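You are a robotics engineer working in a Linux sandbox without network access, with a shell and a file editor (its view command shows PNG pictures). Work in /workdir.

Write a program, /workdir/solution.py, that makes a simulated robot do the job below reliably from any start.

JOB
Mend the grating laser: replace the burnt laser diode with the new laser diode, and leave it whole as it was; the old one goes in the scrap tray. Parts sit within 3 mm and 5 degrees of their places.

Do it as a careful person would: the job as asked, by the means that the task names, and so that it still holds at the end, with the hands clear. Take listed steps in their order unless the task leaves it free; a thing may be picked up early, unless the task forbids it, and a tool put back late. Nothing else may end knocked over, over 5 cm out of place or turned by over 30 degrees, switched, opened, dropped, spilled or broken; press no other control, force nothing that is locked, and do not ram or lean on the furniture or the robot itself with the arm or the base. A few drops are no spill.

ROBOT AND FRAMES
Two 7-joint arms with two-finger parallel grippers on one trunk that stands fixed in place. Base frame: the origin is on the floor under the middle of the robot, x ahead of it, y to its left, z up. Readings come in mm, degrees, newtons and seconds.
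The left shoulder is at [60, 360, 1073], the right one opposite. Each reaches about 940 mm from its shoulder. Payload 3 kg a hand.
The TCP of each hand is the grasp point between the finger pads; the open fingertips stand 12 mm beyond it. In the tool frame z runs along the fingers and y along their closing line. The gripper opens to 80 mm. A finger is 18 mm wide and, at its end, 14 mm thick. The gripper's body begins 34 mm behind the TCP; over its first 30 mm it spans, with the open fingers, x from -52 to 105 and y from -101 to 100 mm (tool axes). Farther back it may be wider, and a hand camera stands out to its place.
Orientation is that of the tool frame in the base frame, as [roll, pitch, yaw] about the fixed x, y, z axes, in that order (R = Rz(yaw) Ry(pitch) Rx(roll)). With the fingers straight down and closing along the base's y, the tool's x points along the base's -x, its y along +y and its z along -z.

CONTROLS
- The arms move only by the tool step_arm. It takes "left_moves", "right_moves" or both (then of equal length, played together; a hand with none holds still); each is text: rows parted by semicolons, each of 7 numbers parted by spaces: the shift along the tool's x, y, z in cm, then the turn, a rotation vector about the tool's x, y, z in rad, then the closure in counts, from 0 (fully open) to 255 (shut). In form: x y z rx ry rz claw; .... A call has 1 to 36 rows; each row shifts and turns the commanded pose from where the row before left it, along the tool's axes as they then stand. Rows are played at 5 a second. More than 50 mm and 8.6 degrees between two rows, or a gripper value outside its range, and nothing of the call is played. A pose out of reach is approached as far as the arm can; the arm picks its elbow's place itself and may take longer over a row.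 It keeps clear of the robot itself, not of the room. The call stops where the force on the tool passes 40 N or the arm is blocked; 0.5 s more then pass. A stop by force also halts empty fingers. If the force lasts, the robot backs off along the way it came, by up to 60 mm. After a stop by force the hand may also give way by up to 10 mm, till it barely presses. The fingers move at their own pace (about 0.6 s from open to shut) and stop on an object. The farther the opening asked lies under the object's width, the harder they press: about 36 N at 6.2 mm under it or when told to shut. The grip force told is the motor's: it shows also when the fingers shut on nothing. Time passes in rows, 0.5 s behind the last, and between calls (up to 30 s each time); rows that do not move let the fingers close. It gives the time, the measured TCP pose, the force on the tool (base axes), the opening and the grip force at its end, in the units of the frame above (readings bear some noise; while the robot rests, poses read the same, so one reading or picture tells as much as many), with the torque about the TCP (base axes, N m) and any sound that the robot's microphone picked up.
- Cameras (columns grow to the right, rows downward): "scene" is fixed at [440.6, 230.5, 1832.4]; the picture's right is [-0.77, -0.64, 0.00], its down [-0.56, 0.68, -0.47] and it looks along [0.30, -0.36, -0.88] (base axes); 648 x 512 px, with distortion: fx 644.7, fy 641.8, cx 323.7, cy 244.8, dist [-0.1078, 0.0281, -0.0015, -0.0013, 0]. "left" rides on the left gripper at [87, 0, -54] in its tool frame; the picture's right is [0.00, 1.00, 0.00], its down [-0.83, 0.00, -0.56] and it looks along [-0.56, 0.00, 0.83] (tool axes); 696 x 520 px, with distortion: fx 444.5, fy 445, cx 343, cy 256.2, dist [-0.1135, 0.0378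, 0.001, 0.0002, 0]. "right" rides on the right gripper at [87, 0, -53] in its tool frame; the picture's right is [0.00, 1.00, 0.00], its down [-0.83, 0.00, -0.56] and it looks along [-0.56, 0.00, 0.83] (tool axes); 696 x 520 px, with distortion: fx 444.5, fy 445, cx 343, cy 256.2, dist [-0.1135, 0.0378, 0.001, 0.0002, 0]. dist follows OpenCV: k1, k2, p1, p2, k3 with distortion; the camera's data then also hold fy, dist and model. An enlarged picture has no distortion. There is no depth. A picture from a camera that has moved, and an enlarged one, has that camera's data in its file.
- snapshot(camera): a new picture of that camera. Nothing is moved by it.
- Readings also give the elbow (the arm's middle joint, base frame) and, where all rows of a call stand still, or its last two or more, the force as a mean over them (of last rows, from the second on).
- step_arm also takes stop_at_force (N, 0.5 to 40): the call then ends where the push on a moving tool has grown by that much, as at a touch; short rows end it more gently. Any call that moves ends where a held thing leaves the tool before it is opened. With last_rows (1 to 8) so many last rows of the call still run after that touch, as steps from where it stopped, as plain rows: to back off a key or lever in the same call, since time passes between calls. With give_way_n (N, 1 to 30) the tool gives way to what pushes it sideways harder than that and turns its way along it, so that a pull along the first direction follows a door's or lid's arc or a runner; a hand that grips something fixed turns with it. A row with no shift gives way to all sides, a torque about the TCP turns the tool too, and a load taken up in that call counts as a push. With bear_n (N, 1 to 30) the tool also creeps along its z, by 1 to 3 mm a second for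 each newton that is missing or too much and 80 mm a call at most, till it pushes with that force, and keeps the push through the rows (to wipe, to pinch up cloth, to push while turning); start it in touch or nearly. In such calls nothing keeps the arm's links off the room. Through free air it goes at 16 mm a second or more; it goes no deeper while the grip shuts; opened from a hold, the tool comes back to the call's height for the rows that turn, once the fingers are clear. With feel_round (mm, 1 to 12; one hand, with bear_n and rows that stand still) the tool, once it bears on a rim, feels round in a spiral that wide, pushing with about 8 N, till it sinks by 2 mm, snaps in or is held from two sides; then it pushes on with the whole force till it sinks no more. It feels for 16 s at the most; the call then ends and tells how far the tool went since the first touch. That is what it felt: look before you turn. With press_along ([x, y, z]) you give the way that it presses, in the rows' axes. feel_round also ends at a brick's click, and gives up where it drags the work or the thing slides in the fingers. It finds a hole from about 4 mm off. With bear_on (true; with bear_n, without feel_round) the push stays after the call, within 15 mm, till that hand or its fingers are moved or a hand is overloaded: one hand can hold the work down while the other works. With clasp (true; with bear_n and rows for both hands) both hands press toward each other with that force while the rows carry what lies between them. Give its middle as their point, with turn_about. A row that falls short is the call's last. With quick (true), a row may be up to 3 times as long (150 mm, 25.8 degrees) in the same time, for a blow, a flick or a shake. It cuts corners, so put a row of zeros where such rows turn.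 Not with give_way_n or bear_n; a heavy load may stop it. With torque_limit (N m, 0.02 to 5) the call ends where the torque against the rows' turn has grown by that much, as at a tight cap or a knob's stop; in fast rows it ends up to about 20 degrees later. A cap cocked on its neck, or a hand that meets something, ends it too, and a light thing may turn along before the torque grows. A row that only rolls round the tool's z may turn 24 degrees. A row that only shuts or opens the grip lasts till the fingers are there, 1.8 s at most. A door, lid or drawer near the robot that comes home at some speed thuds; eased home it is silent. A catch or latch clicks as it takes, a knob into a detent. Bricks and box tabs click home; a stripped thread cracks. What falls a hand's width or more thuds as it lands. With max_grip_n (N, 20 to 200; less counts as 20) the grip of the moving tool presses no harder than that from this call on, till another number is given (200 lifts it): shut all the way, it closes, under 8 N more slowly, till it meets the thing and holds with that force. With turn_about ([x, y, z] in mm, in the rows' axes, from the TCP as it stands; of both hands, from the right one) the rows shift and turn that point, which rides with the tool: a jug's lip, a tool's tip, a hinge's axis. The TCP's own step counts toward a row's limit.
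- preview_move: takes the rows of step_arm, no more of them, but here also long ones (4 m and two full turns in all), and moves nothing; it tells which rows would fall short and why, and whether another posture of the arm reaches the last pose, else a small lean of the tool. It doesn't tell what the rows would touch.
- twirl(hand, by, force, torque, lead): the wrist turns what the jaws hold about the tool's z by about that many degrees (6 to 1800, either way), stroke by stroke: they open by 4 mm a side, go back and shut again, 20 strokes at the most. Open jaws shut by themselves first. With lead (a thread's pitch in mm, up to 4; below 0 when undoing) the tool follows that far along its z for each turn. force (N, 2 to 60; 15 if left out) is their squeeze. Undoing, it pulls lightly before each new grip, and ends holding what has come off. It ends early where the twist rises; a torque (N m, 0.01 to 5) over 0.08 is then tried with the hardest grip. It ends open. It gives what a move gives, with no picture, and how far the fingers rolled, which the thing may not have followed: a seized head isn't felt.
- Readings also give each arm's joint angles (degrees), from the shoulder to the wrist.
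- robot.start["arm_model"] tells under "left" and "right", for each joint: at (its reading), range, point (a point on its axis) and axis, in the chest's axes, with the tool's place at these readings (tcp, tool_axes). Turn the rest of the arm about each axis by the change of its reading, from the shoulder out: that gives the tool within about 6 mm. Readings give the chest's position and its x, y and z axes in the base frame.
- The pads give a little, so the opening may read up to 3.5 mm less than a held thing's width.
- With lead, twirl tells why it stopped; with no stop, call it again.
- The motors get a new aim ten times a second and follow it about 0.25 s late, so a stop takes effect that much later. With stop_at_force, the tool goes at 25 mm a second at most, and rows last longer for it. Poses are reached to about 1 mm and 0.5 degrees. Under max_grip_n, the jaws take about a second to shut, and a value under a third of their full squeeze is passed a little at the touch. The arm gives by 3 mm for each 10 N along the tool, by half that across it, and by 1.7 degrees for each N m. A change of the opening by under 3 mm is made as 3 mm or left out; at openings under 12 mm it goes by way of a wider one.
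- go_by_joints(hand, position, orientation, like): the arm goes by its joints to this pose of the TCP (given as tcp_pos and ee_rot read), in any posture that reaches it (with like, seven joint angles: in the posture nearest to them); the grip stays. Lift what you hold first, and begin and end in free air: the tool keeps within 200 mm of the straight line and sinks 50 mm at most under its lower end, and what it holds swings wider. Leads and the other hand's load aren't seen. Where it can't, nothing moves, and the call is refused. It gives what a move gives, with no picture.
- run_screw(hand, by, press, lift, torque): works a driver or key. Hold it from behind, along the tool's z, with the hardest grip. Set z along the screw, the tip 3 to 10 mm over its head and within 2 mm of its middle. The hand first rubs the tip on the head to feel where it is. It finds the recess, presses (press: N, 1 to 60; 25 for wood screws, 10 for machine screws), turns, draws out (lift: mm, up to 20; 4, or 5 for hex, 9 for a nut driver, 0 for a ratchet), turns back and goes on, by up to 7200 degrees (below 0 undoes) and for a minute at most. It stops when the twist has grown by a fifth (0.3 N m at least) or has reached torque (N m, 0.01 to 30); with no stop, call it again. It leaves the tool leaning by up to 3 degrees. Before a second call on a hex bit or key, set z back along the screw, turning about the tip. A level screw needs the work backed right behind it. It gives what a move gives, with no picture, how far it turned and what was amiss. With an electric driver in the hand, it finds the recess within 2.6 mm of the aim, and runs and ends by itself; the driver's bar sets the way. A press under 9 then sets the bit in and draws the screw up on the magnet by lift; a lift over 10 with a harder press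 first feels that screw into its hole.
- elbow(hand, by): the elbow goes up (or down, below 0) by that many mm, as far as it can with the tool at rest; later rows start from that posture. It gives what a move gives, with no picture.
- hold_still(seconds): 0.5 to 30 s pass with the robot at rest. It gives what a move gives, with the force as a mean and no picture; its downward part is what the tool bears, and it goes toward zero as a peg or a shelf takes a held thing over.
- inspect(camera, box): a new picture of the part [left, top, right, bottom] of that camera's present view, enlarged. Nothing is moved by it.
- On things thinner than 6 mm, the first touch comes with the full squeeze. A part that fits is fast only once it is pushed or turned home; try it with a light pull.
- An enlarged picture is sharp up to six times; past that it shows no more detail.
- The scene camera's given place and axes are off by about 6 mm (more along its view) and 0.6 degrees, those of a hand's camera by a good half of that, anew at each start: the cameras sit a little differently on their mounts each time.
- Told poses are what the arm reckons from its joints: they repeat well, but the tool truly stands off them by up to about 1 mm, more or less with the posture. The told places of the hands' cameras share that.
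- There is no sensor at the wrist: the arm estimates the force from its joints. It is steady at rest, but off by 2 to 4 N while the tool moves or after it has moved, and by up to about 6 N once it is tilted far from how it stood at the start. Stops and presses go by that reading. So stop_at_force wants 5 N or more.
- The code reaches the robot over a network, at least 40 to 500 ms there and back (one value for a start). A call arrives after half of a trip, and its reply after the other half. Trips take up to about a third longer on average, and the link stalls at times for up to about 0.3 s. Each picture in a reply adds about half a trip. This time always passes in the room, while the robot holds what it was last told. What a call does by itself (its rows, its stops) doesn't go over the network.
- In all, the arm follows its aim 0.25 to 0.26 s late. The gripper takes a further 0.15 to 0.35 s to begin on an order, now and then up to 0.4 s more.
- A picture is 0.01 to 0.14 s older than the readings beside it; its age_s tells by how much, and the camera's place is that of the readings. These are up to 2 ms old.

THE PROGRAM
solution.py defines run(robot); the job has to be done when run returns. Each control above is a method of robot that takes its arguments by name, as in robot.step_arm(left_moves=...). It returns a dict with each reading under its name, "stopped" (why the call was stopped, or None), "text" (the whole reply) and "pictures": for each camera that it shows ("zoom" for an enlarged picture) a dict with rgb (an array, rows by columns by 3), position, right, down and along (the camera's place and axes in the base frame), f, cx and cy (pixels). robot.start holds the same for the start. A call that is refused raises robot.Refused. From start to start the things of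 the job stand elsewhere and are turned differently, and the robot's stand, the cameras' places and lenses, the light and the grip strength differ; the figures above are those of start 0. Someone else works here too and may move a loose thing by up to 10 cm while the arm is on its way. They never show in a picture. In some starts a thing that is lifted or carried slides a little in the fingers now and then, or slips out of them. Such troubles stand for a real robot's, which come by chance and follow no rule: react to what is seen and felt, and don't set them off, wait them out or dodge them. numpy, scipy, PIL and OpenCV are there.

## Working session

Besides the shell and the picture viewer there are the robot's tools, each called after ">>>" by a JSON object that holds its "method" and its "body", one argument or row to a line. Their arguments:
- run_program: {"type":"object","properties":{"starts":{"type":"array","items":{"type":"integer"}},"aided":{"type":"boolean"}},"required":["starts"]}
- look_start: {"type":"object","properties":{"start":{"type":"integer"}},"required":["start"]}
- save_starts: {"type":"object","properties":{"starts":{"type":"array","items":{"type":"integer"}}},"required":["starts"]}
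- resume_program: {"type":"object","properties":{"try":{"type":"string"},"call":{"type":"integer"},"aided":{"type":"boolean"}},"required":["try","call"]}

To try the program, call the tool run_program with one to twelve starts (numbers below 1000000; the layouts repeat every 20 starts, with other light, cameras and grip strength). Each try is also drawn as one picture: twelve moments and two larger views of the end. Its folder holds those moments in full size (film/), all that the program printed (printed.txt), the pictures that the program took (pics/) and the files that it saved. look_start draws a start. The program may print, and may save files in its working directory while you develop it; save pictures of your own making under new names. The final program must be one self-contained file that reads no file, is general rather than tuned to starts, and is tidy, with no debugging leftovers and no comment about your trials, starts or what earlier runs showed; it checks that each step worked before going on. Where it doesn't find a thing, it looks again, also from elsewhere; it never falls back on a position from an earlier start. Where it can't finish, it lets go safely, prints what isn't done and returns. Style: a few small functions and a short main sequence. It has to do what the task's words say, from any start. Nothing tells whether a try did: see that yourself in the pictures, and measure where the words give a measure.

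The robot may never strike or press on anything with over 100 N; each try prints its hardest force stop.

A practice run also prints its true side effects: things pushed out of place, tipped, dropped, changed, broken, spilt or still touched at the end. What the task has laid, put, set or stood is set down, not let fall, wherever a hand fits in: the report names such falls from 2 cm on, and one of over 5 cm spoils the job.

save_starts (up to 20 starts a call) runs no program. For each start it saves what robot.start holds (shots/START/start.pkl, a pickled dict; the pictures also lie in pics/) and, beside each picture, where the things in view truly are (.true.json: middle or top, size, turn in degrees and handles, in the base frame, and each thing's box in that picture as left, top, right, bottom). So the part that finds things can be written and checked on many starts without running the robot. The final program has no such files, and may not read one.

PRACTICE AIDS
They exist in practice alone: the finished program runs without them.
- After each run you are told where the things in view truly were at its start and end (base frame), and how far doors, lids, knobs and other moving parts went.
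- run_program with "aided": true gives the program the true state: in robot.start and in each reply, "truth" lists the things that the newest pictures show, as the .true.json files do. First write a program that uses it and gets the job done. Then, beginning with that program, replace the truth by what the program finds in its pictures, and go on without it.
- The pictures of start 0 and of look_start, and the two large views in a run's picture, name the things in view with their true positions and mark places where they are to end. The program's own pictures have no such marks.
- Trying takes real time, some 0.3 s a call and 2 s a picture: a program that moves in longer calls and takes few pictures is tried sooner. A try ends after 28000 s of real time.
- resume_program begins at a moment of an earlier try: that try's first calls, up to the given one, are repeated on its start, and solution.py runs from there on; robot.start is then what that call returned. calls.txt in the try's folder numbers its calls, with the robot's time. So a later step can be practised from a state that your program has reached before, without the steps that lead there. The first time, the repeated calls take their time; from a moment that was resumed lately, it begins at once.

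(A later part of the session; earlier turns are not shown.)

```bash
cd /workdir; python3 -c "
import pickle, json
import numpy as np, cv2
ims=[]
for s in range(20):
    d=pickle.load(open(f'shots/{s}/start.pkl','rb'))
    t=json.load(open(f'shots/{s}/pics/000_scene.true.json'))
    print('---',s,d['left_tcp_pos'],d['right_tcp_pos'],d['pictures']['scene']['position'])
    for th in t['things']:
        if th['name']=='ecdl scrap':continue
        if 'size' not in th: print('   ',th); continue
        print('   ',th['name'],th.get('centre',th.get('top')),th['size'],th['yaw'],th.get('tilt'),th.get('foot_top_z'), '' if 'box' in th else 'NOBOX')
    im=d['pictures']['scene']['rgb'][:,:,::-1].copy()
    cv2.putText(im,str(s),(10,30),0,1,(0,255,0),2)
    ims.append(cv2.resize(im,(648,512)))
for k in range(0,20,6):
    sub=ims[k:k+6]
    while len(sub)<6: sub.append(np.zeros_like(ims[0]))
    cv2.imwrite(f'pics/m{k}.png',np.vstack([np.hstack(sub[:3]),np.hstack(sub[3:])]))
"
```

```text
--- 0 [498.9, 233.9, 1139.6] [466.2, -133.2, 1223.2] [ 440.6  230.5 1832.4]
    grating laser [753.0, 29.0, 895.0] [132.0, 84.0, 50.0] -72.0 0 [870.0, 920.0] 
    laser hood [752.0, 28.0, 932.0] [127.0, 82.0, 77.0] -72.0 0 [894.0, 971.0] 
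    new laser diode [842.0, 77.0, 878.0] [16.0, 16.0, 35.0] 173.0 90 [867.0, 889.0] 
    diode holder [640.0, 118.0, 879.0] [38.0, 72.0, 18.0] -90.0 0 [870.0, 888.0] 
    ball driver [697.0, 313.0, 881.0] [170.0, 22.0, 22.0] 80.0 11 [868.0, 894.0] 
    scrap tray [635.0, -4.0, 881.0] [90.0, 70.0, 22.0] 178.0 0 [870.0, 892.0] 
--- 1 [568.5, 159.7, 1189.3] [492.5, -210.9, 1217.5] [ 482.4    8.5 1885. ]
    grating laser [744.0, -77.0, 895.0] [132.0, 84.0, 50.0] -87.0 0 [870.0, 920.0] 
    laser hood [743.0, -77.0, 932.0] [127.0, 82.0, 77.0] -87.0 0 [894.0, 971.0] 
    new laser diode [659.0, -1.0, 878.0] [16.0, 16.0, 35.0] 53.0 90 [867.0, 889.0] 
    ball driver [647.0, 213.0, 881.0] [170.0, 22.0, 22.0] 80.0 11 [868.0, 894.0] NOBOX
    diode holder [590.0, 18.0, 879.0] [38.0, 72.0, 18.0] -90.0 0 [870.0, 888.0] 
    scrap tray [577.0, -73.0, 881.0] [90.0, 70.0, 22.0] 170.0 0 [870.0, 892.0] 
    {'name': 'white lint-free cloth', 'centre': [732.0, -298.0, 871.0], 'corners': [[844.0, -175.0, 871.0], [605.0, -187.0, 871.0], [615.0, -429.0, 874.0], [854.0, -417.0, 871.0]], 'top_z': 874.0, 'own_corners': [[615.0, -429.0, 874.0], [854.0, -417.0, 871.0], [844.0, -175.0, 871.0], [605.0, -187.0, 871.0]], 'lies_open': 1.0, 'box': [301, 110, 468, 265]}
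    cap [970.0, 200.0, 999.0] [47.0, 47.0, 26.0] 0.0 0 [986.0, 1012.0] 
--- 2 [552.0, 202.4, 1152.4] [430.6, -286.3, 1163.3] [ 326.4 -183.6 1870.5]
    grating laser [765.0, -111.0, 895.0] [132.0, 84.0, 50.0] -121.0 0 [870.0, 920.0] 
    laser hood [764.0, -111.0, 932.0] [127.0, 82.0, 77.0] -121.0 0 [894.0, 971.0] 
    new laser diode [675.0, -48.0, 878.0] [16.0, 16.0, 35.0] -6.0 90 [867.0, 889.0] 
    ball driver [647.0, 163.0, 881.0] [170.0, 22.0, 22.0] 80.0 11 [868.0, 894.0] 
    scrap tray [591.0, -135.0, 881.0] [90.0, 70.0, 22.0] -90.0 0 [870.0, 892.0] 
    diode holder [590.0, -32.0, 879.0] [38.0, 72.0, 18.0] -90.0 0 [870.0, 888.0] 
    {'name': 'white lint-free cloth', 'centre': [732.0, -348.0, 871.0], 'corners': [[844.0, -225.0, 871.0], [605.0, -237.0, 871.0], [615.0, -479.0, 874.0], [854.0, -467.0, 871.0]], 'top_z': 874.0, 'own_corners': [[615.0, -479.0, 874.0], [854.0, -467.0, 871.0], [844.0, -225.0, 871.0], [605.0, -237.0, 871.0]], 'lies_open': 1.0, 'box': [322, 145, 470, 279]}
    cap [970.0, 150.0, 999.0] [47.0, 47.0, 26.0] 0.0 0 [986.0, 1012.0] 
--- 3 [558.1, 329.6, 1158.8] [591.6, -157.8, 1120.9] [ 485.3  147.5 1939.1]
    grating laser [777.0, 24.0, 895.0] [132.0, 84.0, 50.0] -77.0 0 [870.0, 920.0] 
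    laser hood [775.0, 23.0, 932.0] [127.0, 82.0, 77.0] -77.0 0 [894.0, 971.0] 
    new laser diode [577.0, 81.0, 878.0] [16.0, 16.0, 35.0] -61.0 90 [867.0, 889.0] 
    scrap tray [641.0, 15.0, 881.0] [90.0, 70.0, 22.0] -90.0 0 [870.0, 892.0] 
    ball driver [697.0, 313.0, 881.0] [170.0, 22.0, 22.0] 80.0 11 [868.0, 894.0] 
    {'name': 'white lint-free cloth', 'centre': [782.0, -198.0, 871.0], 'corners': [[894.0, -75.0, 871.0], [655.0, -87.0, 871.0], [665.0, -329.0, 874.0], [904.0, -317.0, 871.0]], 'top_z': 874.0, 'own_corners': [[665.0, -329.0, 874.0], [904.0, -317.0, 871.0], [894.0, -75.0, 871.0], [655.0, -87.0, 871.0]], 'lies_open': 1.0, 'box': [265, 116, 393, 251]}
    diode holder [640.0, 118.0, 879.0] [38.0, 72.0, 18.0] -90.0 0 [870.0, 888.0] 
    {'name': 'top tool cabinet drawer', 'centre': [782.0, -140.0, 744.0], 'handles': [[550.0, -140.0, 761.0]], 'moves': 'slides', 'axis': [-1.0, 0.0, 0.0], 'now': 0.0, 'shut_open': [0.0, 445.0], 'box': [358, 248, 418, 309]}
    laser leaflet [1017.0, -179.0, 1003.0] [420.0, 193.0, 265.0] -91.0 0 [870.0, 1135.0] 
--- 4 [520.4, 179.7, 1129.7] [563.4, -219.2, 1206.5] [ 363.1  140.  1847.4]
    grating laser [736.0, -23.0, 895.0] [132.0, 84.0, 50.0] -115.0 0 [870.0, 920.0] 
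    laser hood [735.0, -22.0, 932.0] [127.0, 82.0, 77.0] -115.0 0 [894.0, 971.0] 
    new laser diode [675.0, 95.0, 878.0] [16.0, 16.0, 35.0] -52.0 90 [867.0, 889.0] 
    ball driver [647.0, 263.0, 881.0] [170.0, 22.0, 22.0] 80.0 11 [868.0, 894.0] NOBOX
    diode holder [590.0, 68.0, 879.0] [38.0, 72.0, 18.0] -90.0 0 [870.0, 888.0] 
    scrap tray [565.0, -18.0, 881.0] [90.0, 70.0, 22.0] -32.0 0 [870.0, 892.0] 
    {'name': 'white lint-free cloth', 'centre': [732.0, -248.0, 871.0], 'corners': [[844.0, -125.0, 871.0], [605.0, -137.0, 871.0], [615.0, -379.0, 874.0], [854.0, -367.0, 871.0]], 'top_z': 874.0, 'own_corners': [[615.0, -379.0, 874.0], [854.0, -367.0, 871.0], [844.0, -125.0, 871.0], [605.0, -137.0, 871.0]], 'lies_open': 1.0, 'box': [266, 130, 440, 281]}
--- 5 [640.9, 150.7, 1152.3] [574.9, -335.3, 1145.0] [ 300.1 -155.7 1844.2]
    grating laser [741.0, -136.0, 895.0] [132.0, 84.0, 50.0] -79.0 0 [870.0, 920.0] 
    laser hood [739.0, -137.0, 932.0] [127.0, 82.0, 77.0] -79.0 0 [894.0, 971.0] 
    new laser diode [670.0, -4.0, 878.0] [16.0, 16.0, 35.0] 98.0 90 [867.0, 889.0] 
    ball driver [647.0, 163.0, 881.0] [170.0, 22.0, 22.0] 80.0 11 [868.0, 894.0] 
    {'name': 'white lint-free cloth', 'centre': [732.0, -348.0, 871.0], 'corners': [[844.0, -225.0, 871.0], [605.0, -237.0, 871.0], [615.0, -479.0, 874.0], [854.0, -467.0, 871.0]], 'top_z': 874.0, 'own_corners': [[615.0, -479.0, 874.0], [854.0, -467.0, 871.0], [844.0, -225.0, 871.0], [605.0, -237.0, 871.0]], 'lies_open': 1.0, 'box': [328, 141, 433, 278]}
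    diode holder [618.0, -34.0, 879.0] [38.0, 72.0, 18.0] -80.0 0 [870.0, 888.0] 
    scrap tray [611.0, -111.0, 881.0] [90.0, 70.0, 22.0] 2.0 0 [870.0, 892.0] 
    cap [970.0, 150.0, 999.0] [47.0, 47.0, 26.0] 0.0 0 [986.0, 1012.0] 
    lab bottle [970.0, 150.0, 938.0] [70.0, 70.0, 136.0] 0.0 0 [870.0, 1006.0] 
    {'name': 'top tool cabinet drawer', 'centre': [732.0, -290.0, 744.0], 'handles': [[500.0, -290.0, 761.0]], 'moves': 'slides', 'axis': [-1.0, 0.0, 0.0], 'now': 0.0, 'shut_open': [0.0, 445.0], 'box': [325, 341, 408, 359]}
    laser leaflet [973.0, -279.0, 1003.0] [420.0, 193.0, 265.0] -92.0 0 [870.0, 1135.0] 
--- 6 [502.1, 150.1, 1175.9] [488.1, -210.8, 1212.2] [ 322.6  -76.2 1806.2]
    grating laser [776.0, -84.0, 895.0] [132.0, 84.0, 50.0] -95.0 0 [870.0, 920.0] 
    laser hood [774.0, -84.0, 932.0] [127.0, 82.0, 77.0] -95.0 0 [894.0, 971.0] 
    new laser diode [797.0, 20.0, 878.0] [16.0, 16.0, 35.0] 91.0 90 [867.0, 889.0] 
    ball driver [647.0, 213.0, 881.0] [170.0, 22.0, 22.0] 80.0 11 [868.0, 894.0] NOBOX
    diode holder [590.0, 18.0, 879.0] [38.0, 72.0, 18.0] -90.0 0 [870.0, 888.0] 
    scrap tray [624.0, -74.0, 881.0] [90.0, 70.0, 22.0] 52.0 0 [870.0, 892.0] 
    {'name': 'white lint-free cloth', 'centre': [732.0, -298.0, 871.0], 'corners': [[844.0, -175.0, 871.0], [605.0, -187.0, 871.0], [615.0, -429.0, 874.0], [854.0, -417.0, 871.0]], 'top_z': 874.0, 'own_corners': [[615.0, -429.0, 874.0], [854.0, -417.0, 871.0], [844.0, -175.0, 871.0], [605.0, -187.0, 871.0]], 'lies_open': 1.0, 'box': [333, 141, 434, 249]}
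--- 7 [533.7, 175.7, 1210.2] [523.7, -339.4, 1137.1] [ 499.5  141.4 1866.5]
    grating laser [799.0, -126.0, 895.0] [132.0, 84.0, 50.0] -86.0 0 [870.0, 920.0] 
    laser hood [797.0, -126.0, 932.0] [127.0, 82.0, 77.0] -86.0 0 [894.0, 971.0] 
    new laser diode [892.0, -66.0, 878.0] [16.0, 16.0, 35.0] 29.0 90 [867.0, 889.0] 
    scrap tray [660.0, -131.0, 881.0] [90.0, 70.0, 22.0] 92.0 0 [870.0, 892.0] 
    ball driver [747.0, 163.0, 881.0] [170.0, 22.0, 22.0] 80.0 11 [868.0, 894.0] 
    {'name': 'white lint-free cloth', 'centre': [832.0, -348.0, 871.0], 'corners': [[944.0, -225.0, 871.0], [705.0, -237.0, 871.0], [715.0, -479.0, 874.0], [954.0, -467.0, 871.0]], 'top_z': 874.0, 'own_corners': [[715.0, -479.0, 874.0], [954.0, -467.0, 871.0], [944.0, -225.0, 871.0], [705.0, -237.0, 871.0]], 'lies_open': 1.0, 'box': [219, 142, 404, 299]}
    diode holder [690.0, -32.0, 879.0] [38.0, 72.0, 18.0] -90.0 0 [870.0, 888.0] 
--- 8 [538.5, 309.2, 1148.6] [562.7, -235.0, 1140.5] [ 361.   -21.7 1853.5]
    grating laser [758.0, 10.0, 895.0] [132.0, 84.0, 50.0] -92.0 0 [870.0, 920.0] 
    laser hood [757.0, 10.0, 932.0] [127.0, 82.0, 77.0] -92.0 0 [894.0, 971.0] 
    new laser diode [768.0, 155.0, 878.0] [16.0, 16.0, 35.0] 73.0 90 [867.0, 889.0] 
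    ball driver [697.0, 313.0, 881.0] [170.0, 22.0, 22.0] 80.0 11 [868.0, 894.0] 
    diode holder [640.0, 118.0, 879.0] [38.0, 72.0, 18.0] -90.0 0 [870.0, 888.0] 
    {'name': 'white lint-free cloth', 'centre': [782.0, -198.0, 871.0], 'corners': [[894.0, -75.0, 871.0], [655.0, -87.0, 871.0], [665.0, -329.0, 874.0], [904.0, -317.0, 871.0]], 'top_z': 874.0, 'own_corners': [[665.0, -329.0, 874.0], [904.0, -317.0, 871.0], [894.0, -75.0, 871.0], [655.0, -87.0, 871.0]], 'lies_open': 1.0, 'box': [342, 139, 483, 272]}
    scrap tray [641.0, 15.0, 881.0] [90.0, 70.0, 22.0] -90.0 0 [870.0, 892.0] 
--- 9 [620.4, 268.0, 1178.3] [599.9, -177.3, 1174.8] [ 316.   130.2 1806.8]
    grating laser [775.0, 12.0, 895.0] [132.0, 84.0, 50.0] -94.0 0 [870.0, 920.0] 
    laser hood [774.0, 12.0, 932.0] [127.0, 82.0, 77.0] -94.0 0 [894.0, 971.0] 
    new laser diode [700.0, 155.0, 878.0] [16.0, 16.0, 35.0] 37.0 89 [867.0, 889.0] 
    ball driver [647.0, 313.0, 881.0] [170.0, 22.0, 22.0] 80.0 11 [868.0, 894.0] 
    {'name': 'white lint-free cloth', 'centre': [732.0, -198.0, 871.0], 'corners': [[844.0, -75.0, 871.0], [605.0, -87.0, 871.0], [615.0, -329.0, 874.0], [854.0, -317.0, 871.0]], 'top_z': 874.0, 'own_corners': [[615.0, -329.0, 874.0], [854.0, -317.0, 871.0], [844.0, -75.0, 871.0], [605.0, -87.0, 871.0]], 'lies_open': 1.0, 'box': [349, 145, 538, 297]}
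    diode holder [590.0, 118.0, 879.0] [38.0, 72.0, 18.0] -90.0 0 [870.0, 888.0] 
    scrap tray [621.0, -12.0, 881.0] [90.0, 70.0, 22.0] -165.0 0 [870.0, 892.0] 
    cap [970.0, 300.0, 999.0] [47.0, 47.0, 26.0] 0.0 0 [986.0, 1012.0] 
    laser leaflet [962.0, -71.0, 1003.0] [420.0, 193.0, 265.0] -91.0 0 [870.0, 1135.0] 
    lab bottle [970.0, 300.0, 938.0] [70.0, 70.0, 136.0] 0.0 0 [870.0, 1006.0] 
--- 10 [486.3, 227.3, 1125.5] [518.0, -167.3, 1175.1] [ 482.4   27.3 1865. ]
    grating laser [756.0, 15.0, 895.0] [132.0, 84.0, 50.0] -147.0 0 [870.0, 920.0] 
    laser hood [755.0, 17.0, 932.0] [127.0, 82.0, 77.0] -147.0 0 [894.0, 971.0] 
    new laser diode [670.0, 145.0, 878.0] [16.0, 16.0, 35.0] 97.0 90 [867.0, 889.0] 
    ball driver [647.0, 313.0, 881.0] [170.0, 22.0, 22.0] 80.0 11 [868.0, 894.0] 
    diode holder [615.0, 122.0, 879.0] [38.0, 72.0, 18.0] -90.0 0 [870.0, 888.0] 
    scrap tray [591.0, 15.0, 881.0] [90.0, 70.0, 22.0] -90.0 0 [870.0, 892.0] 
    {'name': 'white lint-free cloth', 'centre': [732.0, -198.0, 871.0], 'corners': [[844.0, -75.0, 871.0], [605.0, -87.0, 871.0], [615.0, -329.0, 874.0], [854.0, -317.0, 871.0]], 'top_z': 874.0, 'own_corners': [[615.0, -329.0, 874.0], [854.0, -317.0, 871.0], [844.0, -75.0, 871.0], [605.0, -87.0, 871.0]], 'lies_open': 1.0, 'box': [354, 132, 496, 268]}
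--- 11 [457.4, 256.6, 1209.5] [496.7, -169.2, 1143.6] [ 461.4  -19.2 1870.1]
    grating laser [766.0, 10.0, 895.0] [132.0, 84.0, 50.0] -97.0 0 [870.0, 920.0] 
    laser hood [765.0, 10.0, 932.0] [127.0, 82.0, 77.0] -97.0 0 [894.0, 971.0] 
    new laser diode [656.0, 16.0, 878.0] [16.0, 16.0, 35.0] -22.0 90 [870.0, 886.0] 
    scrap tray [573.0, 30.0, 881.0] [90.0, 70.0, 22.0] 140.0 0 [870.0, 892.0] 
    {'name': 'white lint-free cloth', 'centre': [732.0, -198.0, 871.0], 'corners': [[844.0, -75.0, 871.0], [605.0, -87.0, 871.0], [615.0, -329.0, 874.0], [854.0, -317.0, 871.0]], 'top_z': 874.0, 'own_corners': [[615.0, -329.0, 874.0], [854.0, -317.0, 871.0], [844.0, -75.0, 871.0], [605.0, -87.0, 871.0]], 'lies_open': 1.0, 'box': [286, 133, 423, 263]}
    ball driver [647.0, 313.0, 881.0] [170.0, 22.0, 22.0] 80.0 11 [868.0, 894.0] 
    diode holder [590.0, 118.0, 879.0] [38.0, 72.0, 18.0] -90.0 0 [870.0, 888.0] 
--- 12 [578.9, 131.1, 1123.3] [553.4, -243.3, 1160.1] [ 412.9 -107.8 1863.6]
    grating laser [756.0, -47.0, 895.0] [132.0, 84.0, 50.0] -75.0 0 [870.0, 920.0] 
    laser hood [755.0, -47.0, 932.0] [127.0, 82.0, 77.0] -75.0 0 [894.0, 971.0] 
    new laser diode [656.0, -93.0, 878.0] [16.0, 16.0, 35.0] 153.0 90 [867.0, 889.0] 
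    ball driver [647.0, 213.0, 881.0] [170.0, 22.0, 22.0] 80.0 11 [868.0, 894.0] NOBOX
    diode holder [590.0, 18.0, 879.0] [38.0, 72.0, 18.0] -90.0 0 [870.0, 888.0] 
    scrap tray [591.0, -85.0, 881.0] [90.0, 70.0, 22.0] -90.0 0 [870.0, 892.0] 
    {'name': 'white lint-free cloth', 'centre': [732.0, -298.0, 871.0], 'corners': [[844.0, -175.0, 871.0], [605.0, -187.0, 871.0], [615.0, -429.0, 874.0], [854.0, -417.0, 871.0]], 'top_z': 874.0, 'own_corners': [[615.0, -429.0, 874.0], [854.0, -417.0, 871.0], [844.0, -175.0, 871.0], [605.0, -187.0, 871.0]], 'lies_open': 1.0, 'box': [294, 120, 408, 232]}
    cap [970.0, 200.0, 999.0] [47.0, 47.0, 26.0] 0.0 0 [986.0, 1012.0] 
    lab bottle [970.0, 200.0, 938.0] [70.0, 70.0, 136.0] 0.0 0 [870.0, 1006.0] 
--- 13 [509.6, 293.4, 1186.9] [521.3, -114.4, 1135.1] [ 444.7  205.3 1844.1]
    grating laser [761.0, 71.0, 895.0] [132.0, 84.0, 50.0] -90.0 0 [870.0, 920.0] 
    laser hood [760.0, 71.0, 932.0] [127.0, 82.0, 77.0] -90.0 0 [894.0, 971.0] 
    new laser diode [615.0, 124.0, 878.0] [16.0, 16.0, 35.0] -37.0 90 [867.0, 889.0] 
    scrap tray [635.0, 49.0, 881.0] [90.0, 70.0, 22.0] -174.0 0 [870.0, 892.0] 
    ball driver [647.0, 363.0, 881.0] [170.0, 22.0, 22.0] 80.0 11 [868.0, 894.0] 
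    {'name': 'white lint-free cloth', 'centre': [732.0, -148.0, 871.0], 'corners': [[844.0, -25.0, 871.0], [605.0, -37.0, 871.0], [615.0, -279.0, 874.0], [854.0, -267.0, 871.0]], 'top_z': 874.0, 'own_corners': [[615.0, -279.0, 874.0], [854.0, -267.0, 871.0], [844.0, -25.0, 871.0], [605.0, -37.0, 871.0]], 'lies_open': 1.0, 'box': [285, 110, 450, 271]}
    diode holder [583.0, 151.0, 879.0] [38.0, 72.0, 18.0] -70.0 0 [870.0, 888.0] 
    {'name': 'top tool cabinet drawer', 'centre': [732.0, -90.0, 744.0], 'handles': [[500.0, -90.0, 761.0]], 'moves': 'slides', 'axis': [-1.0, 0.0, 0.0], 'now': 0.0, 'shut_open': [0.0, 445.0], 'box': [382, 277, 460, 344]}
--- 14 [628.6, 206.7, 1139.0] [598.9, -248.3, 1170.5] [ 490.3  -43.  1886.8]
    grating laser [759.0, -26.0, 895.0] [132.0, 84.0, 50.0] -58.0 0 [870.0, 920.0] 
    laser hood [757.0, -27.0, 932.0] [127.0, 82.0, 77.0] -58.0 0 [894.0, 971.0] 
    new laser diode [658.0, 96.0, 878.0] [16.0, 16.0, 35.0] -83.0 90 [867.0, 889.0] 
    ball driver [647.0, 263.0, 881.0] [170.0, 22.0, 22.0] 80.0 11 [868.0, 894.0] 
    diode holder [590.0, 68.0, 879.0] [38.0, 72.0, 18.0] -90.0 0 [870.0, 888.0] 
    {'name': 'white lint-free cloth', 'centre': [732.0, -248.0, 871.0], 'corners': [[844.0, -125.0, 871.0], [605.0, -137.0, 871.0], [615.0, -379.0, 874.0], [854.0, -367.0, 871.0]], 'top_z': 874.0, 'own_corners': [[615.0, -379.0, 874.0], [854.0, -367.0, 871.0], [844.0, -125.0, 871.0], [605.0, -137.0, 871.0]], 'lies_open': 1.0, 'box': [305, 107, 436, 248]}
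    scrap tray [570.0, -26.0, 881.0] [90.0, 70.0, 22.0] 31.0 0 [870.0, 892.0] 
    cap [970.0, 250.0, 999.0] [47.0, 47.0, 26.0] 0.0 0 [986.0, 1012.0] 
    lab bottle [970.0, 250.0, 938.0] [70.0, 70.0, 136.0] 0.0 0 [870.0, 1006.0] 
--- 15 [527.2, 118.2, 1203.9] [572.4, -292.8, 1120.1] [ 173.9  -23.1 2113.4]
    grating laser [777.0, -90.0, 895.0] [132.0, 84.0, 50.0] -87.0 0 [870.0, 920.0] 
    laser hood [776.0, -90.0, 932.0] [127.0, 82.0, 77.0] -87.0 0 [894.0, 971.0] 
    new laser diode [692.0, 1.0, 878.0] [16.0, 16.0, 35.0] 115.0 90 [868.0, 887.0] 
    {'name': 'white lint-free cloth', 'centre': [732.0, -298.0, 871.0], 'corners': [[844.0, -175.0, 871.0], [605.0, -187.0, 871.0], [615.0, -429.0, 874.0], [854.0, -417.0, 871.0]], 'top_z': 874.0, 'own_corners': [[615.0, -429.0, 874.0], [854.0, -417.0, 871.0], [844.0, -175.0, 871.0], [605.0, -187.0, 871.0]], 'lies_open': 1.0, 'box': [334, 173, 430, 293]}
    scrap tray [629.0, -94.0, 881.0] [90.0, 70.0, 22.0] -49.0 0 [870.0, 892.0] 
    ball driver [647.0, 213.0, 881.0] [170.0, 22.0, 22.0] 80.0 11 [868.0, 894.0] NOBOX
    diode holder [638.0, 13.0, 879.0] [38.0, 72.0, 18.0] -84.0 0 [870.0, 888.0] 
    {'name': 'top tool cabinet drawer', 'centre': [732.0, -240.0, 744.0], 'handles': [[500.0, -240.0, 761.0]], 'moves': 'slides', 'axis': [-1.0, 0.0, 0.0], 'now': 0.0, 'shut_open': [0.0, 445.0], 'box': [257, 314, 516, 369]}
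    laser leaflet [966.0, -170.0, 1003.0] [420.0, 193.0, 265.0] -90.0 0 [870.0, 1135.0] 
--- 16 [589.4, 198.5, 1121.4] [646.5, -241.0, 1178.7] [ 351.6  -31.2 1846.1]
    grating laser [731.0, -49.0, 895.0] [132.0, 84.0, 50.0] -93.0 0 [870.0, 920.0] 
    laser hood [730.0, -49.0, 932.0] [127.0, 82.0, 77.0] -93.0 0 [894.0, 971.0] 
    new laser diode [691.0, 86.0, 878.0] [16.0, 16.0, 35.0] 140.0 90 [867.0, 889.0] 
    ball driver [647.0, 263.0, 881.0] [170.0, 22.0, 22.0] 80.0 11 [868.0, 894.0] 
    diode holder [590.0, 68.0, 879.0] [38.0, 72.0, 18.0] -90.0 0 [870.0, 888.0] 
    {'name': 'white lint-free cloth', 'centre': [732.0, -248.0, 871.0], 'corners': [[844.0, -125.0, 871.0], [605.0, -137.0, 871.0], [615.0, -379.0, 874.0], [854.0, -367.0, 871.0]], 'top_z': 874.0, 'own_corners': [[615.0, -379.0, 874.0], [854.0, -367.0, 871.0], [844.0, -125.0, 871.0], [605.0, -137.0, 871.0]], 'lies_open': 1.0, 'box': [327, 137, 442, 261]}
    scrap tray [591.0, -35.0, 881.0] [90.0, 70.0, 22.0] -90.0 0 [870.0, 892.0] 
    cap [970.0, 250.0, 999.0] [47.0, 47.0, 26.0] 0.0 0 [986.0, 1012.0] 
    laser leaflet [981.0, -137.0, 1003.0] [420.0, 193.0, 265.0] -91.0 0 [870.0, 1135.0] 
    lab bottle [970.0, 250.0, 938.0] [70.0, 70.0, 136.0] 0.0 0 [870.0, 1006.0] 
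    {'name': 'top tool cabinet drawer', 'centre': [732.0, -190.0, 744.0], 'handles': [[500.0, -190.0, 761.0]], 'moves': 'slides', 'axis': [-1.0, 0.0, 0.0], 'now': 0.0, 'shut_open': [0.0, 445.0], 'box': [338, 305, 438, 333]}
--- 17 [604.9, 295.8, 1187.9] [530.9, -275.7, 1158.8] [  237.7 -1007.8  1633.6]
    grating laser [752.0, -14.0, 895.0] [132.0, 84.0, 50.0] -99.0 0 [870.0, 920.0] 
    laser hood [751.0, -14.0, 932.0] [127.0, 82.0, 77.0] -99.0 0 [894.0, 971.0] 
    new laser diode [567.0, 44.0, 878.0] [16.0, 16.0, 35.0] 23.0 90 [869.0, 887.0] 
    ball driver [647.0, 263.0, 881.0] [170.0, 22.0, 22.0] 80.0 11 [868.0, 894.0] 
    {'name': 'white lint-free cloth', 'centre': [732.0, -248.0, 871.0], 'corners': [[844.0, -125.0, 871.0], [605.0, -137.0, 871.0], [615.0, -379.0, 874.0], [854.0, -367.0, 871.0]], 'top_z': 874.0, 'own_corners': [[615.0, -379.0, 874.0], [854.0, -367.0, 871.0], [844.0, -125.0, 871.0], [605.0, -137.0, 871.0]], 'lies_open': 1.0, 'box': [318, 327, 502, 446]}
    scrap tray [591.0, -35.0, 881.0] [90.0, 70.0, 22.0] -90.0 0 [870.0, 892.0] 
    diode holder [609.0, 67.0, 879.0] [38.0, 72.0, 18.0] -92.0 0 [870.0, 888.0] 
    cap [970.0, 250.0, 999.0] [47.0, 47.0, 26.0] 0.0 0 [986.0, 1012.0] 
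--- 18 [624.7, 146.1, 1116.5] [489.5, -322.0, 1210.3] [ 501.5  -11.  1892.6]
    grating laser [795.0, -117.0, 895.0] [132.0, 84.0, 50.0] -144.0 0 [870.0, 920.0] 
    laser hood [794.0, -116.0, 932.0] [127.0, 82.0, 77.0] -144.0 0 [894.0, 971.0] 
    new laser diode [641.0, -77.0, 878.0] [16.0, 16.0, 35.0] 119.0 90 [867.0, 889.0] 
    ball driver [697.0, 163.0, 881.0] [170.0, 22.0, 22.0] 80.0 11 [868.0, 894.0] NOBOX
    diode holder [640.0, -32.0, 879.0] [38.0, 72.0, 18.0] -90.0 0 [870.0, 888.0] 
    scrap tray [640.0, -163.0, 881.0] [90.0, 70.0, 22.0] 84.0 0 [870.0, 892.0] 
    cap [1020.0, 150.0, 999.0] [47.0, 47.0, 26.0] 0.0 0 [986.0, 1012.0] 
    lab bottle [1020.0, 150.0, 938.0] [70.0, 70.0, 136.0] 0.0 0 [870.0, 1006.0] 
    {'name': 'white lint-free cloth', 'centre': [782.0, -348.0, 871.0], 'corners': [[894.0, -225.0, 871.0], [655.0, -237.0, 871.0], [665.0, -479.0, 874.0], [904.0, -467.0, 871.0]], 'top_z': 874.0, 'own_corners': [[665.0, -479.0, 874.0], [904.0, -467.0, 871.0], [894.0, -225.0, 871.0], [655.0, -237.0, 871.0]], 'lies_open': 1.0, 'box': [261, 127, 424, 276]}
--- 19 [546.6, 312.5, 1169.4] [660.8, -221.2, 1128.4] [ 326.6  -75.1 1836.4]
    grating laser [769.0, 84.0, 895.0] [132.0, 84.0, 50.0] -90.0 0 [870.0, 920.0] 
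    laser hood [767.0, 85.0, 932.0] [127.0, 82.0, 77.0] -90.0 0 [894.0, 971.0] 
    new laser diode [657.0, 166.0, 878.0] [16.0, 16.0, 35.0] -102.0 90 [867.0, 889.0] 
    {'name': 'white lint-free cloth', 'centre': [732.0, -148.0, 871.0], 'corners': [[844.0, -25.0, 871.0], [605.0, -37.0, 871.0], [615.0, -279.0, 874.0], [854.0, -267.0, 871.0]], 'top_z': 874.0, 'own_corners': [[615.0, -279.0, 874.0], [854.0, -267.0, 871.0], [844.0, -25.0, 871.0], [605.0, -37.0, 871.0]], 'lies_open': 1.0, 'box': [340, 175, 452, 326]}
    ball driver [647.0, 363.0, 881.0] [170.0, 22.0, 22.0] 80.0 11 [868.0, 894.0] 
    diode holder [590.0, 168.0, 879.0] [38.0, 72.0, 18.0] -90.0 0 [870.0, 888.0] 
    scrap tray [581.0, 82.0, 881.0] [90.0, 70.0, 22.0] 170.0 0 [870.0, 892.0] 
    laser leaflet [980.0, -48.0, 1003.0] [420.0, 193.0, 265.0] -89.0 0 [870.0, 1135.0] 
    {'name': 'top tool cabinet drawer', 'centre': [732.0, -90.0, 744.0], 'handles': [[500.0, -90.0, 761.0]], 'moves': 'slides', 'axis': [-1.0, 0.0, 0.0], 'now': 0.0, 'shut_open': [0.0, 445.0], 'box': [296, 358, 409, 400]}
```

View /workdir/pics/m0.png

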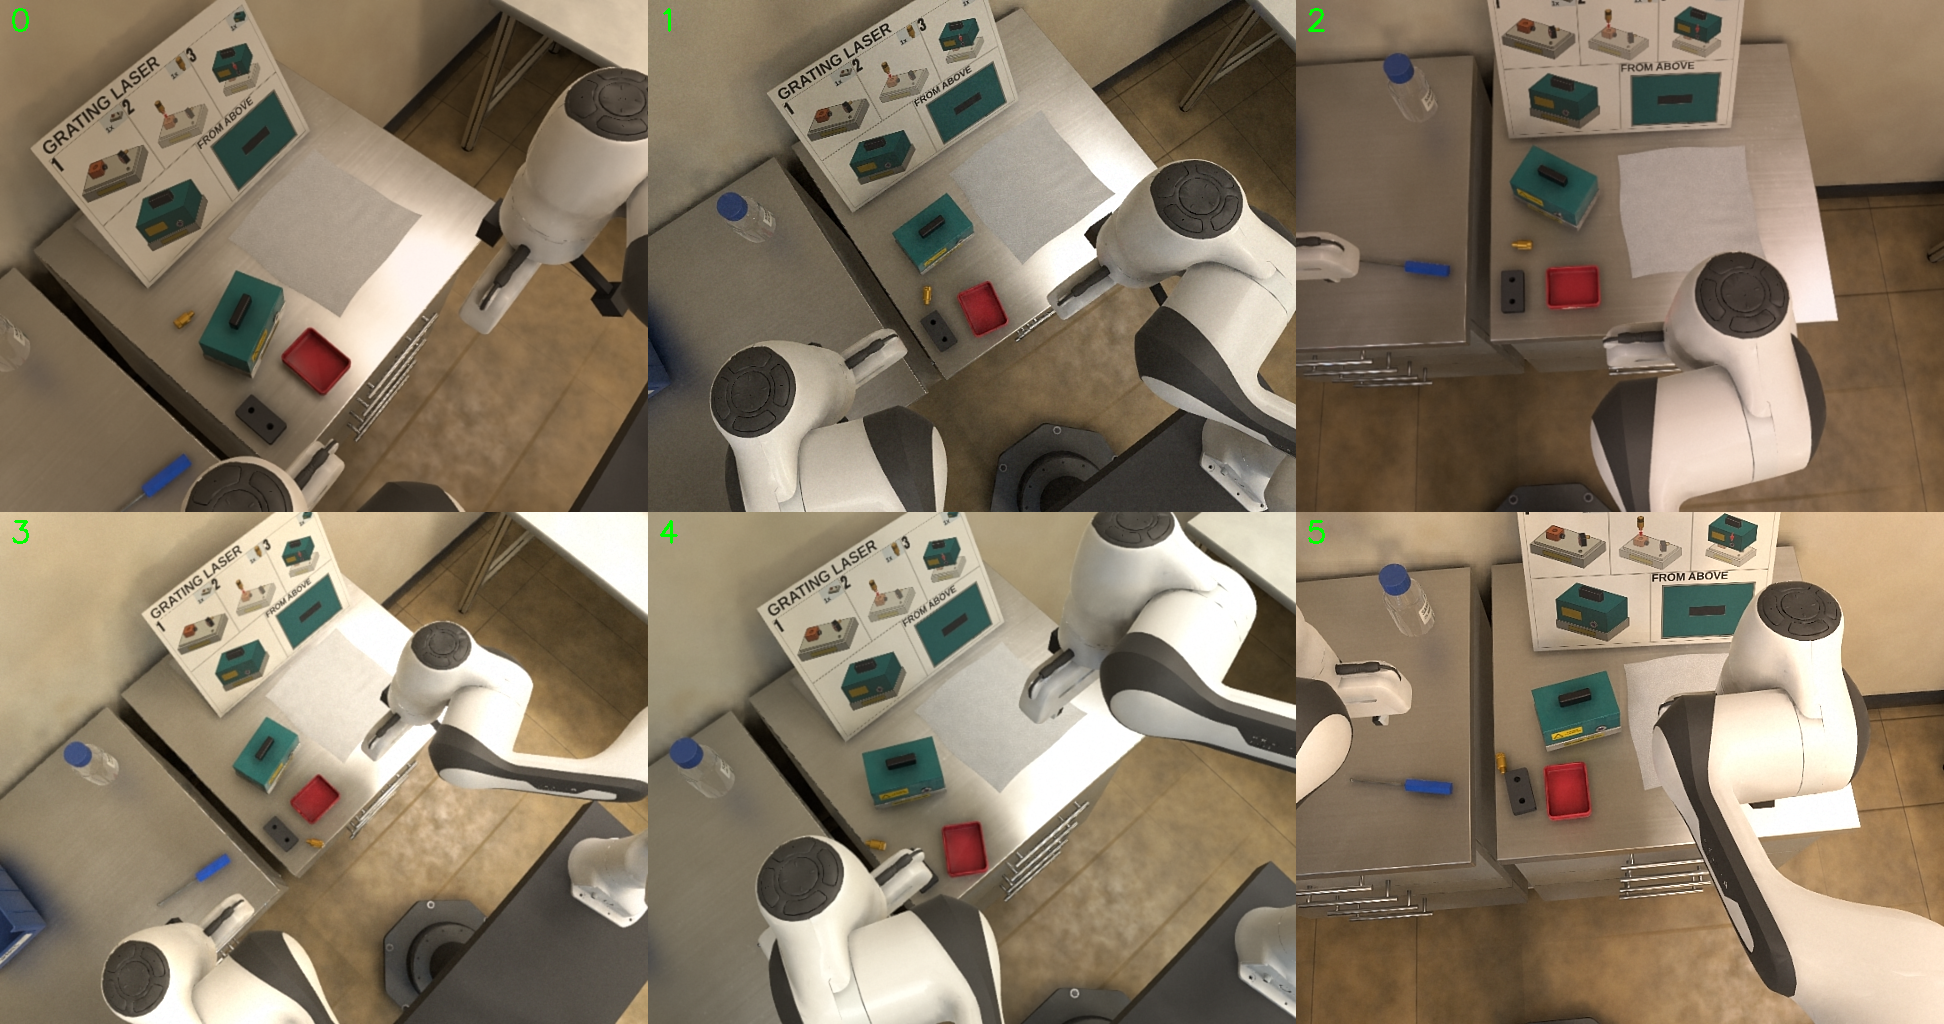

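View /workdir/pics/m12.png

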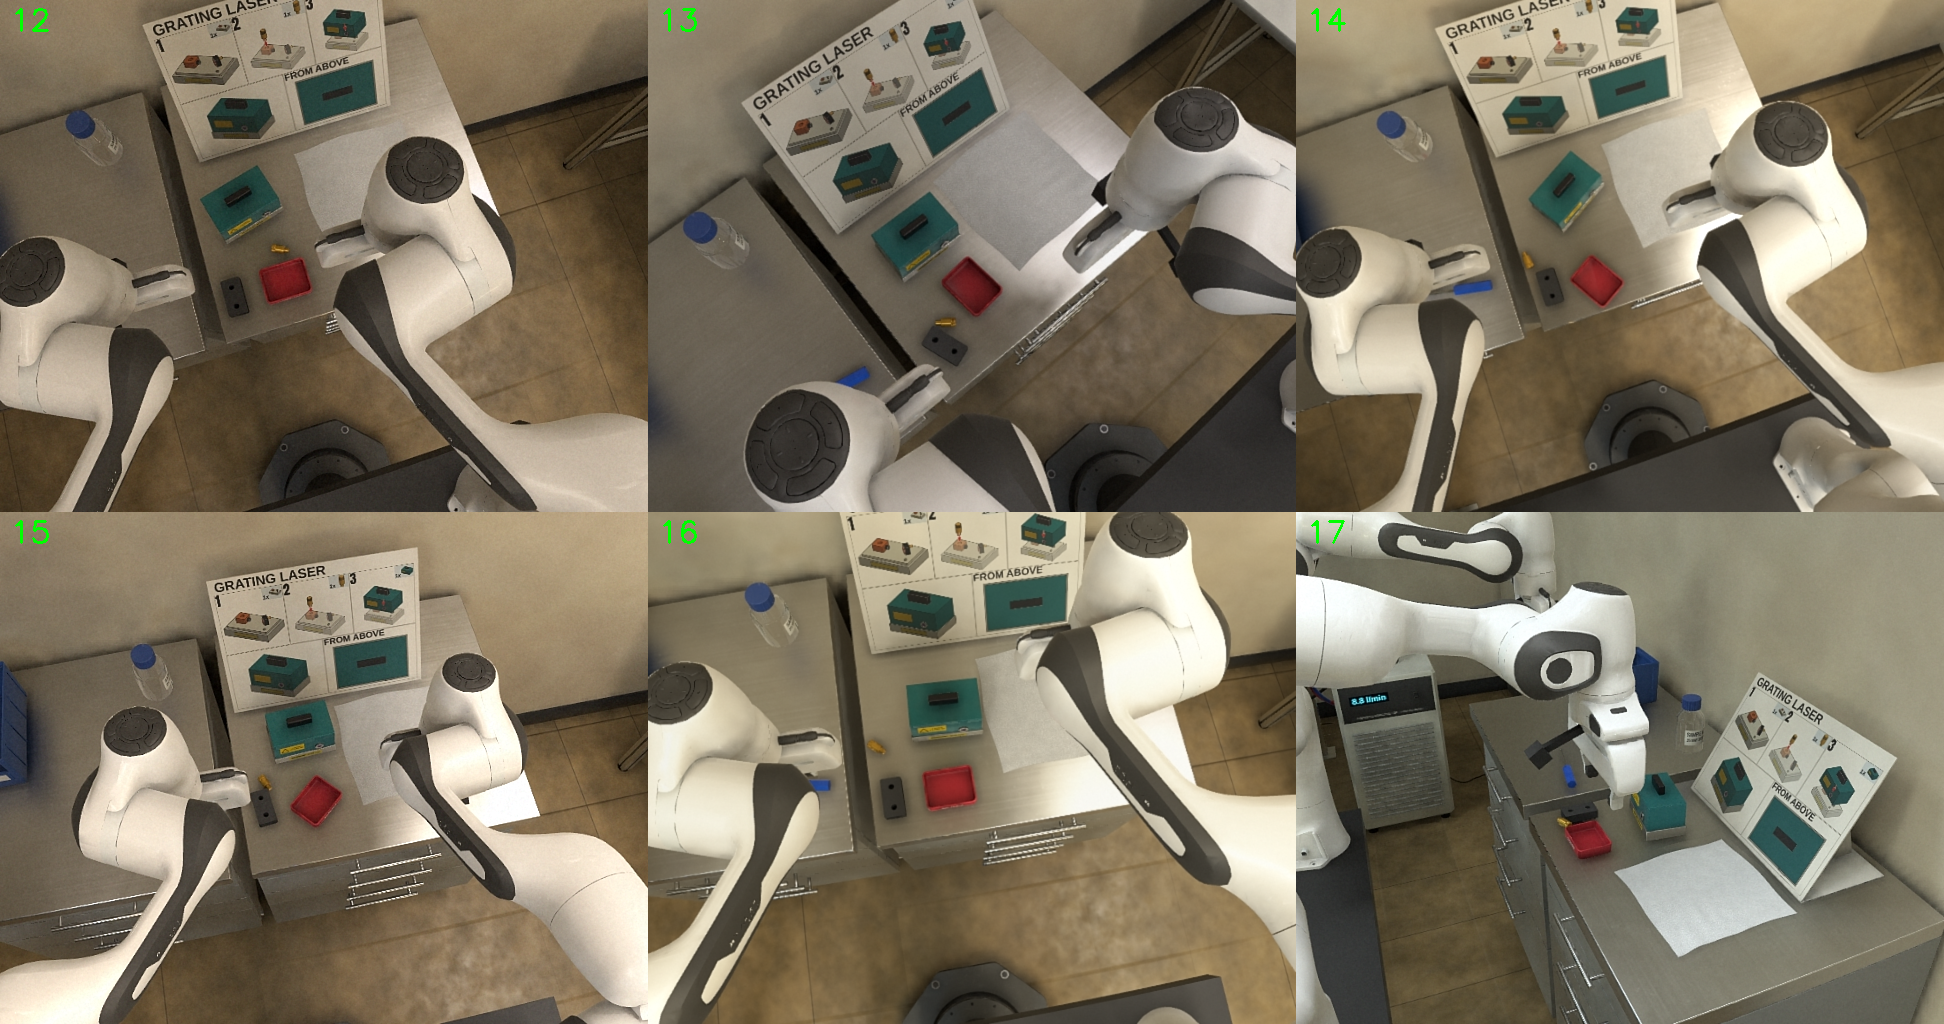

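```bash
mkdir -p /workdir/dev; cd /workdir; cat > dev/base.py <<'EOF'
import numpy as np, cv2, pickle
from scipy.spatial.transform import Rotation as Rot

def down(yaw):
    """Fingers down; yaw 0: the camera on the robot's side."""
    return Rot.from_euler('z', yaw, degrees=True).as_matrix() @ np.diag([-1., 1., -1.])

class Arm:
    def __init__(s, robot, hand):
        s.robot, s.hand, s.claw = robot, hand, 0
        s.read(robot.start)
        s.claw = int(np.clip(round(255*(1-s.width/80)),0,255))
    def read(s, r):
        h = s.hand
        s.r = r
        s.p = np.array(r[h+'_tcp_pos'], float)
        s.R = Rot.from_euler('xyz', r[h+'_ee_rot'], degrees=True).as_matrix()
        s.width = r[h+'_grip_width']; s.force = np.array(r[h+'_force'])
        return r
    def rows(s, p0, R0, p, R, step, turn):
        d = np.asarray(p, float)-p0
        rv = Rot.from_matrix(R0.T@R).as_rotvec()
        n = int(max(1, np.ceil(np.linalg.norm(d)/step), np.ceil(np.degrees(np.linalg.norm(rv))/turn)))
        out = []
        for i in range(n):
            Ri = R0@Rot.from_rotvec(rv*i/n).as_matrix()
            out.append([*(Ri.T@d/n/10), *(rv/n)])
        return out
    def play(s, rows, **kw):
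        txt = '; '.join(' '.join('%.5f' % v for v in r[:6])+' %d' % s.claw for r in rows)
        r = s.read(s.robot.step_arm(**{s.hand+'_moves': txt}, **kw))
        print(s.hand, 't', r['t'], 'p', s.p, r[s.hand+'_ee_rot'], 'F', s.force, 'w', s.width, 'stop', r['stopped'], 'J', r[s.hand+'_joint angles'])
        return r
    def move(s, p, R=None, step=30, turn=7, **kw):
        R = s.R if R is None else R
        rows = s.rows(s.p, s.R, p, R, step, turn)
        for i in range(0, len(rows), 36):
            r = s.play(rows[i:i+36], **kw)
            if r['stopped']: break
        return r
    def grip(s, width, **kw):
        s.claw = int(np.clip(round(255*(1-width/80)),0,255))
        return s.play([[0]*6]*2, **kw)

def project(pic, P):
    P = np.atleast_2d(np.asarray(P, float))-pic['position']
    z = P@pic['along']; x = P@pic['right']/z; y = P@pic['down']/z
    if 'dist' in pic and pic['dist'] is not None:
        k1,k2,p1,p2,k3 = pic['dist']; r2 = x*x+y*y; g = 1+r2*(k1+r2*(k2+r2*k3))
        x, y = x*g+2*p1*x*y+p2*(r2+2*x*x), y*g+p1*(r2+2*y*y)+2*p2*x*y
    return np.stack([pic['cx']+pic['f']*x, pic['cy']+pic.get('fy', pic['f'])*y], -1)

def thing(r, name):
    t = r['truth']
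    if isinstance(t, dict): t = t['things']
    for x in t:
        if x['name'] == name: return x

def zoom(robot, cam, pic, P, half):
    u, v = project(pic, P)[0]
    return robot.inspect(camera=cam, box=[int(u-half), int(v-half*.75), int(u+half), int(v+half*.75)])
EOF
cat dev/base.py > solution.py; cat >> solution.py <<'EOF'

def run(robot):
    print(robot.start['truth'])
    r = robot.inspect(camera='scene', box=[30,20,310,290])
    print(r['text']); print({k:v for k,v in r['pictures']['zoom'].items() if k!='rgb'}, r['pictures']['zoom']['rgb'].shape)
    r = robot.inspect(camera='scene', box=[60,90,220,210])
    a = Arm(robot, 'right'); b = Arm(robot,'left')
    hood = thing(robot.start, 'laser hood'); d = thing(robot.start, 'new laser diode'); ho = thing(robot.start,'diode holder')
    b.move([450,420,1200], down(0))
    r = a.move([700,-170,1100], down(0)@Rot.from_euler('y',-35,degrees=True).as_matrix())
    print(r['text']); print(r.keys(), r['pictures'].keys())
    r = robot.inspect(camera='right', box=[150,100,550,400])
    c = np.array(hood['centre'])
    r = a.move([c[0],c[1],1060], down(0))
    r = a.move([c[0],c[1],1020], down(hood['yaw']+90))
    c = np.array(ho['centre'])
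    r = a.move([c[0],c[1],1020], down(0))
    r = a.move([c[0],c[1],950], down(0))
    zoom(robot,'right',r['pictures']['right'],c,130)
    r = a.move([c[0],c[1],1050], down(0))
    a.move([500,-200,1150], down(0))
    c = np.array(d['centre'])
    b.move([c[0]-20,c[1]+50,1050], down(-60))
    r = b.move([c[0],c[1]+20,1000], down(-80))
    zoom(robot,'left',r['pictures']['left'],c,70)
    print(r['truth'])
EOF
```

```text
(no output)
```

>>> {"method": "run_program", "body": {
  "starts": [0],
  "aided": true
}}

```text
start 0: the program crashed; ended at 15 s after 9 calls; force stops 0; side effects: none; picture: runs/002_start0/film.png
truly, at the start (base frame, mm): grating laser middle [753.0, 29.0, 895.0], turned -72.0 degrees; laser hood middle [752.0, 28.0, 932.0], turned -72.0 degrees; new laser diode middle [842.0, 77.0, 878.0], turned 173.0 degrees; ecdl scrap top [635.0, -4.0, 874.0], turned 178.0 degrees; diode holder middle [640.0, 118.0, 879.0], turned -90.0 degrees; ball driver middle [697.0, 313.0, 881.0], turned 80.0 degrees; scrap tray middle [635.0, -4.0, 881.0], turned 178.0 degrees
truly, at the end (base frame, mm): grating laser middle [753.0, 29.0, 895.0], turned -72.0 degrees; laser hood middle [752.0, 28.0, 932.0], turned -72.0 degrees; new laser diode middle [842.0, 77.0, 878.0], turned 173.0 degrees; ecdl scrap top [635.0, -4.0, 874.0], turned 178.0 degrees; diode holder middle [640.0, 118.0, 879.0], turned -90.0 degrees; scrap tray middle [635.0, -4.0, 881.0], turned 178.0 degrees; ball driver middle [697.0, 313.0, 881.0], turned 80.0 degrees; white lint-free cloth middle [782.0, -198.0, 871.0], its own corners [[665.0, -329.0, 874.0], [904.0, -317.0, 871.0], [894.0, -75.0, 871.0], [655.0, -87.0, 871.0]], 100% lying open; top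 tool cabinet drawer middle [782.0, -140.0, 744.0], slid to 0.0 (shut 0.0, open 445.0); lab bottle middle [1020.0, 300.0, 938.0], turned 0.0 degrees; cap middle [1020.0, 300.0, 999.0], turned 0.0 degrees
truly, parts that move: top tool cabinet drawer slides from 0 (shut) to 445 (open) mm: 0 at the start, 0 to 0 on the way, 0 at the end; second tool cabinet drawer slides from 0 (shut) to 445 (open) mm: 0 at the start, 0 to 0 on the way, 0 at the end
cx': 614.8, 'cy': 427.7, 'age_s': 0.019} (513, 648, 3)
left t 3.3 p [ 449.7  421.1 1199.5] [-179.9, 0.1, 179.9] F [-0.2 -0.2  1.1] w 79.9 stop None J [-1.1, -30.1, -6.2, 129.3, -3.0, 80.6, -6.0]
right t 6.0 p [ 700.  -169.  1100.4] [180.0, 35.1, -179.8] F [-0.4  1.1 -0.4] w 79.9 stop None J [11.3, 6.9, 5.5, 117.3, -25.2, 23.8, 36.6]
t: 6.0
left_tcp_pos: [449.6, 420.7, 1199.6]
left_ee_rot: [180.0, 0.1, -180.0]
left_force: [-1.0, 0.0, 1.5]
left_wrist_torque: [0.08, -0.04, 0.0]
left_grip_width: 79.9
left_grip_force: 0.0
left_joint angles: [-1.1, -30.1, -6.1, 129.3, -3.1, 80.6, -5.9]
left_elbow: [-28.1, 367.1, 1387.9]
right_tcp_pos: [700.0, -169.0, 1100.4]
right_ee_rot: [180.0, 35.1, -179.8]
right_force: [-0.4, 1.1, -0.4]
right_wrist_torque: [-0.25, 0.05, 0.06]
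right_grip_width: 79.9
right_grip_force: 0.0
right_joint angles: [11.3, 6.9, 5.5, 117.3, -25.2, 23.8, 36.6]
right_elbow: [176.0, -329.0, 1377.3]
right joints allow a turn about the tool's z of: [80.0, -250.0]
chest position: [-0.3, 0.0, 1073.1]
chest axes: [[1.0, 0.0, 0.0003], [0.0, 1.0, -0.0001], [-0.0003, 0.0001, 1.0]]
dict_keys(['stopped', 'text', 't', 'left_tcp_pos', 'left_ee_rot', 'left_force', 'left_wrist_torque', 'left_grip_width', 'left_grip_force', 'left_joint angles', 'left_elbow', 'right_tcp_pos', 'right_ee_rot', 'right_force', 'right_wrist_torque', 'right_grip_width', 'right_grip_force', 'right_joint angles', 'right_elbow', "right joints allow a turn about the tool's z of", 'chest position', 'chest axes', 'truth', 'pictures']) dict_keys([])
right t 9.2 p [ 749.7   17.5 1061.1] [179.8, 1.6, -180.0] F [-0.9  0.  -0.7] w 79.9 stop None J [25.3, 59.7, 12.1, 27.5, -11.1, 91.8, 30.9]
right t 11.1 p [ 750.1   26.7 1020.2] [-179.8, 0.4, -162.2] F [-0.2  0.3 -0.7] w 79.9 stop None J [26.1, 65.3, 13.4, 23.1, -12.5, 91.8, 13.5]
right t 13.2 p [ 641.3  118.8 1019.9] [-179.6, -0.2, 179.9] F [-0.1 -0.4  0.9] w 79.9 stop None J [30.8, 43.4, 14.2, 62.6, -10.2, 75.6, 44.0]
right t 14.7 p [640.3 118.1 950.5] [179.7, -0.3, 180.0] F [-2.1  1.2  1.4] w 79.9 stop None J [30.1, 45.3, 13.9, 69.8, -10.2, 66.2, 44.1]
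Traceback (most recent call last):
  File "solution.py", line 80, in run
    zoom(robot,'right',r['pictures']['right'],c,130)
                       ~~~~~~~~~~~~~^^^^^^^^^
KeyError: 'right'
```

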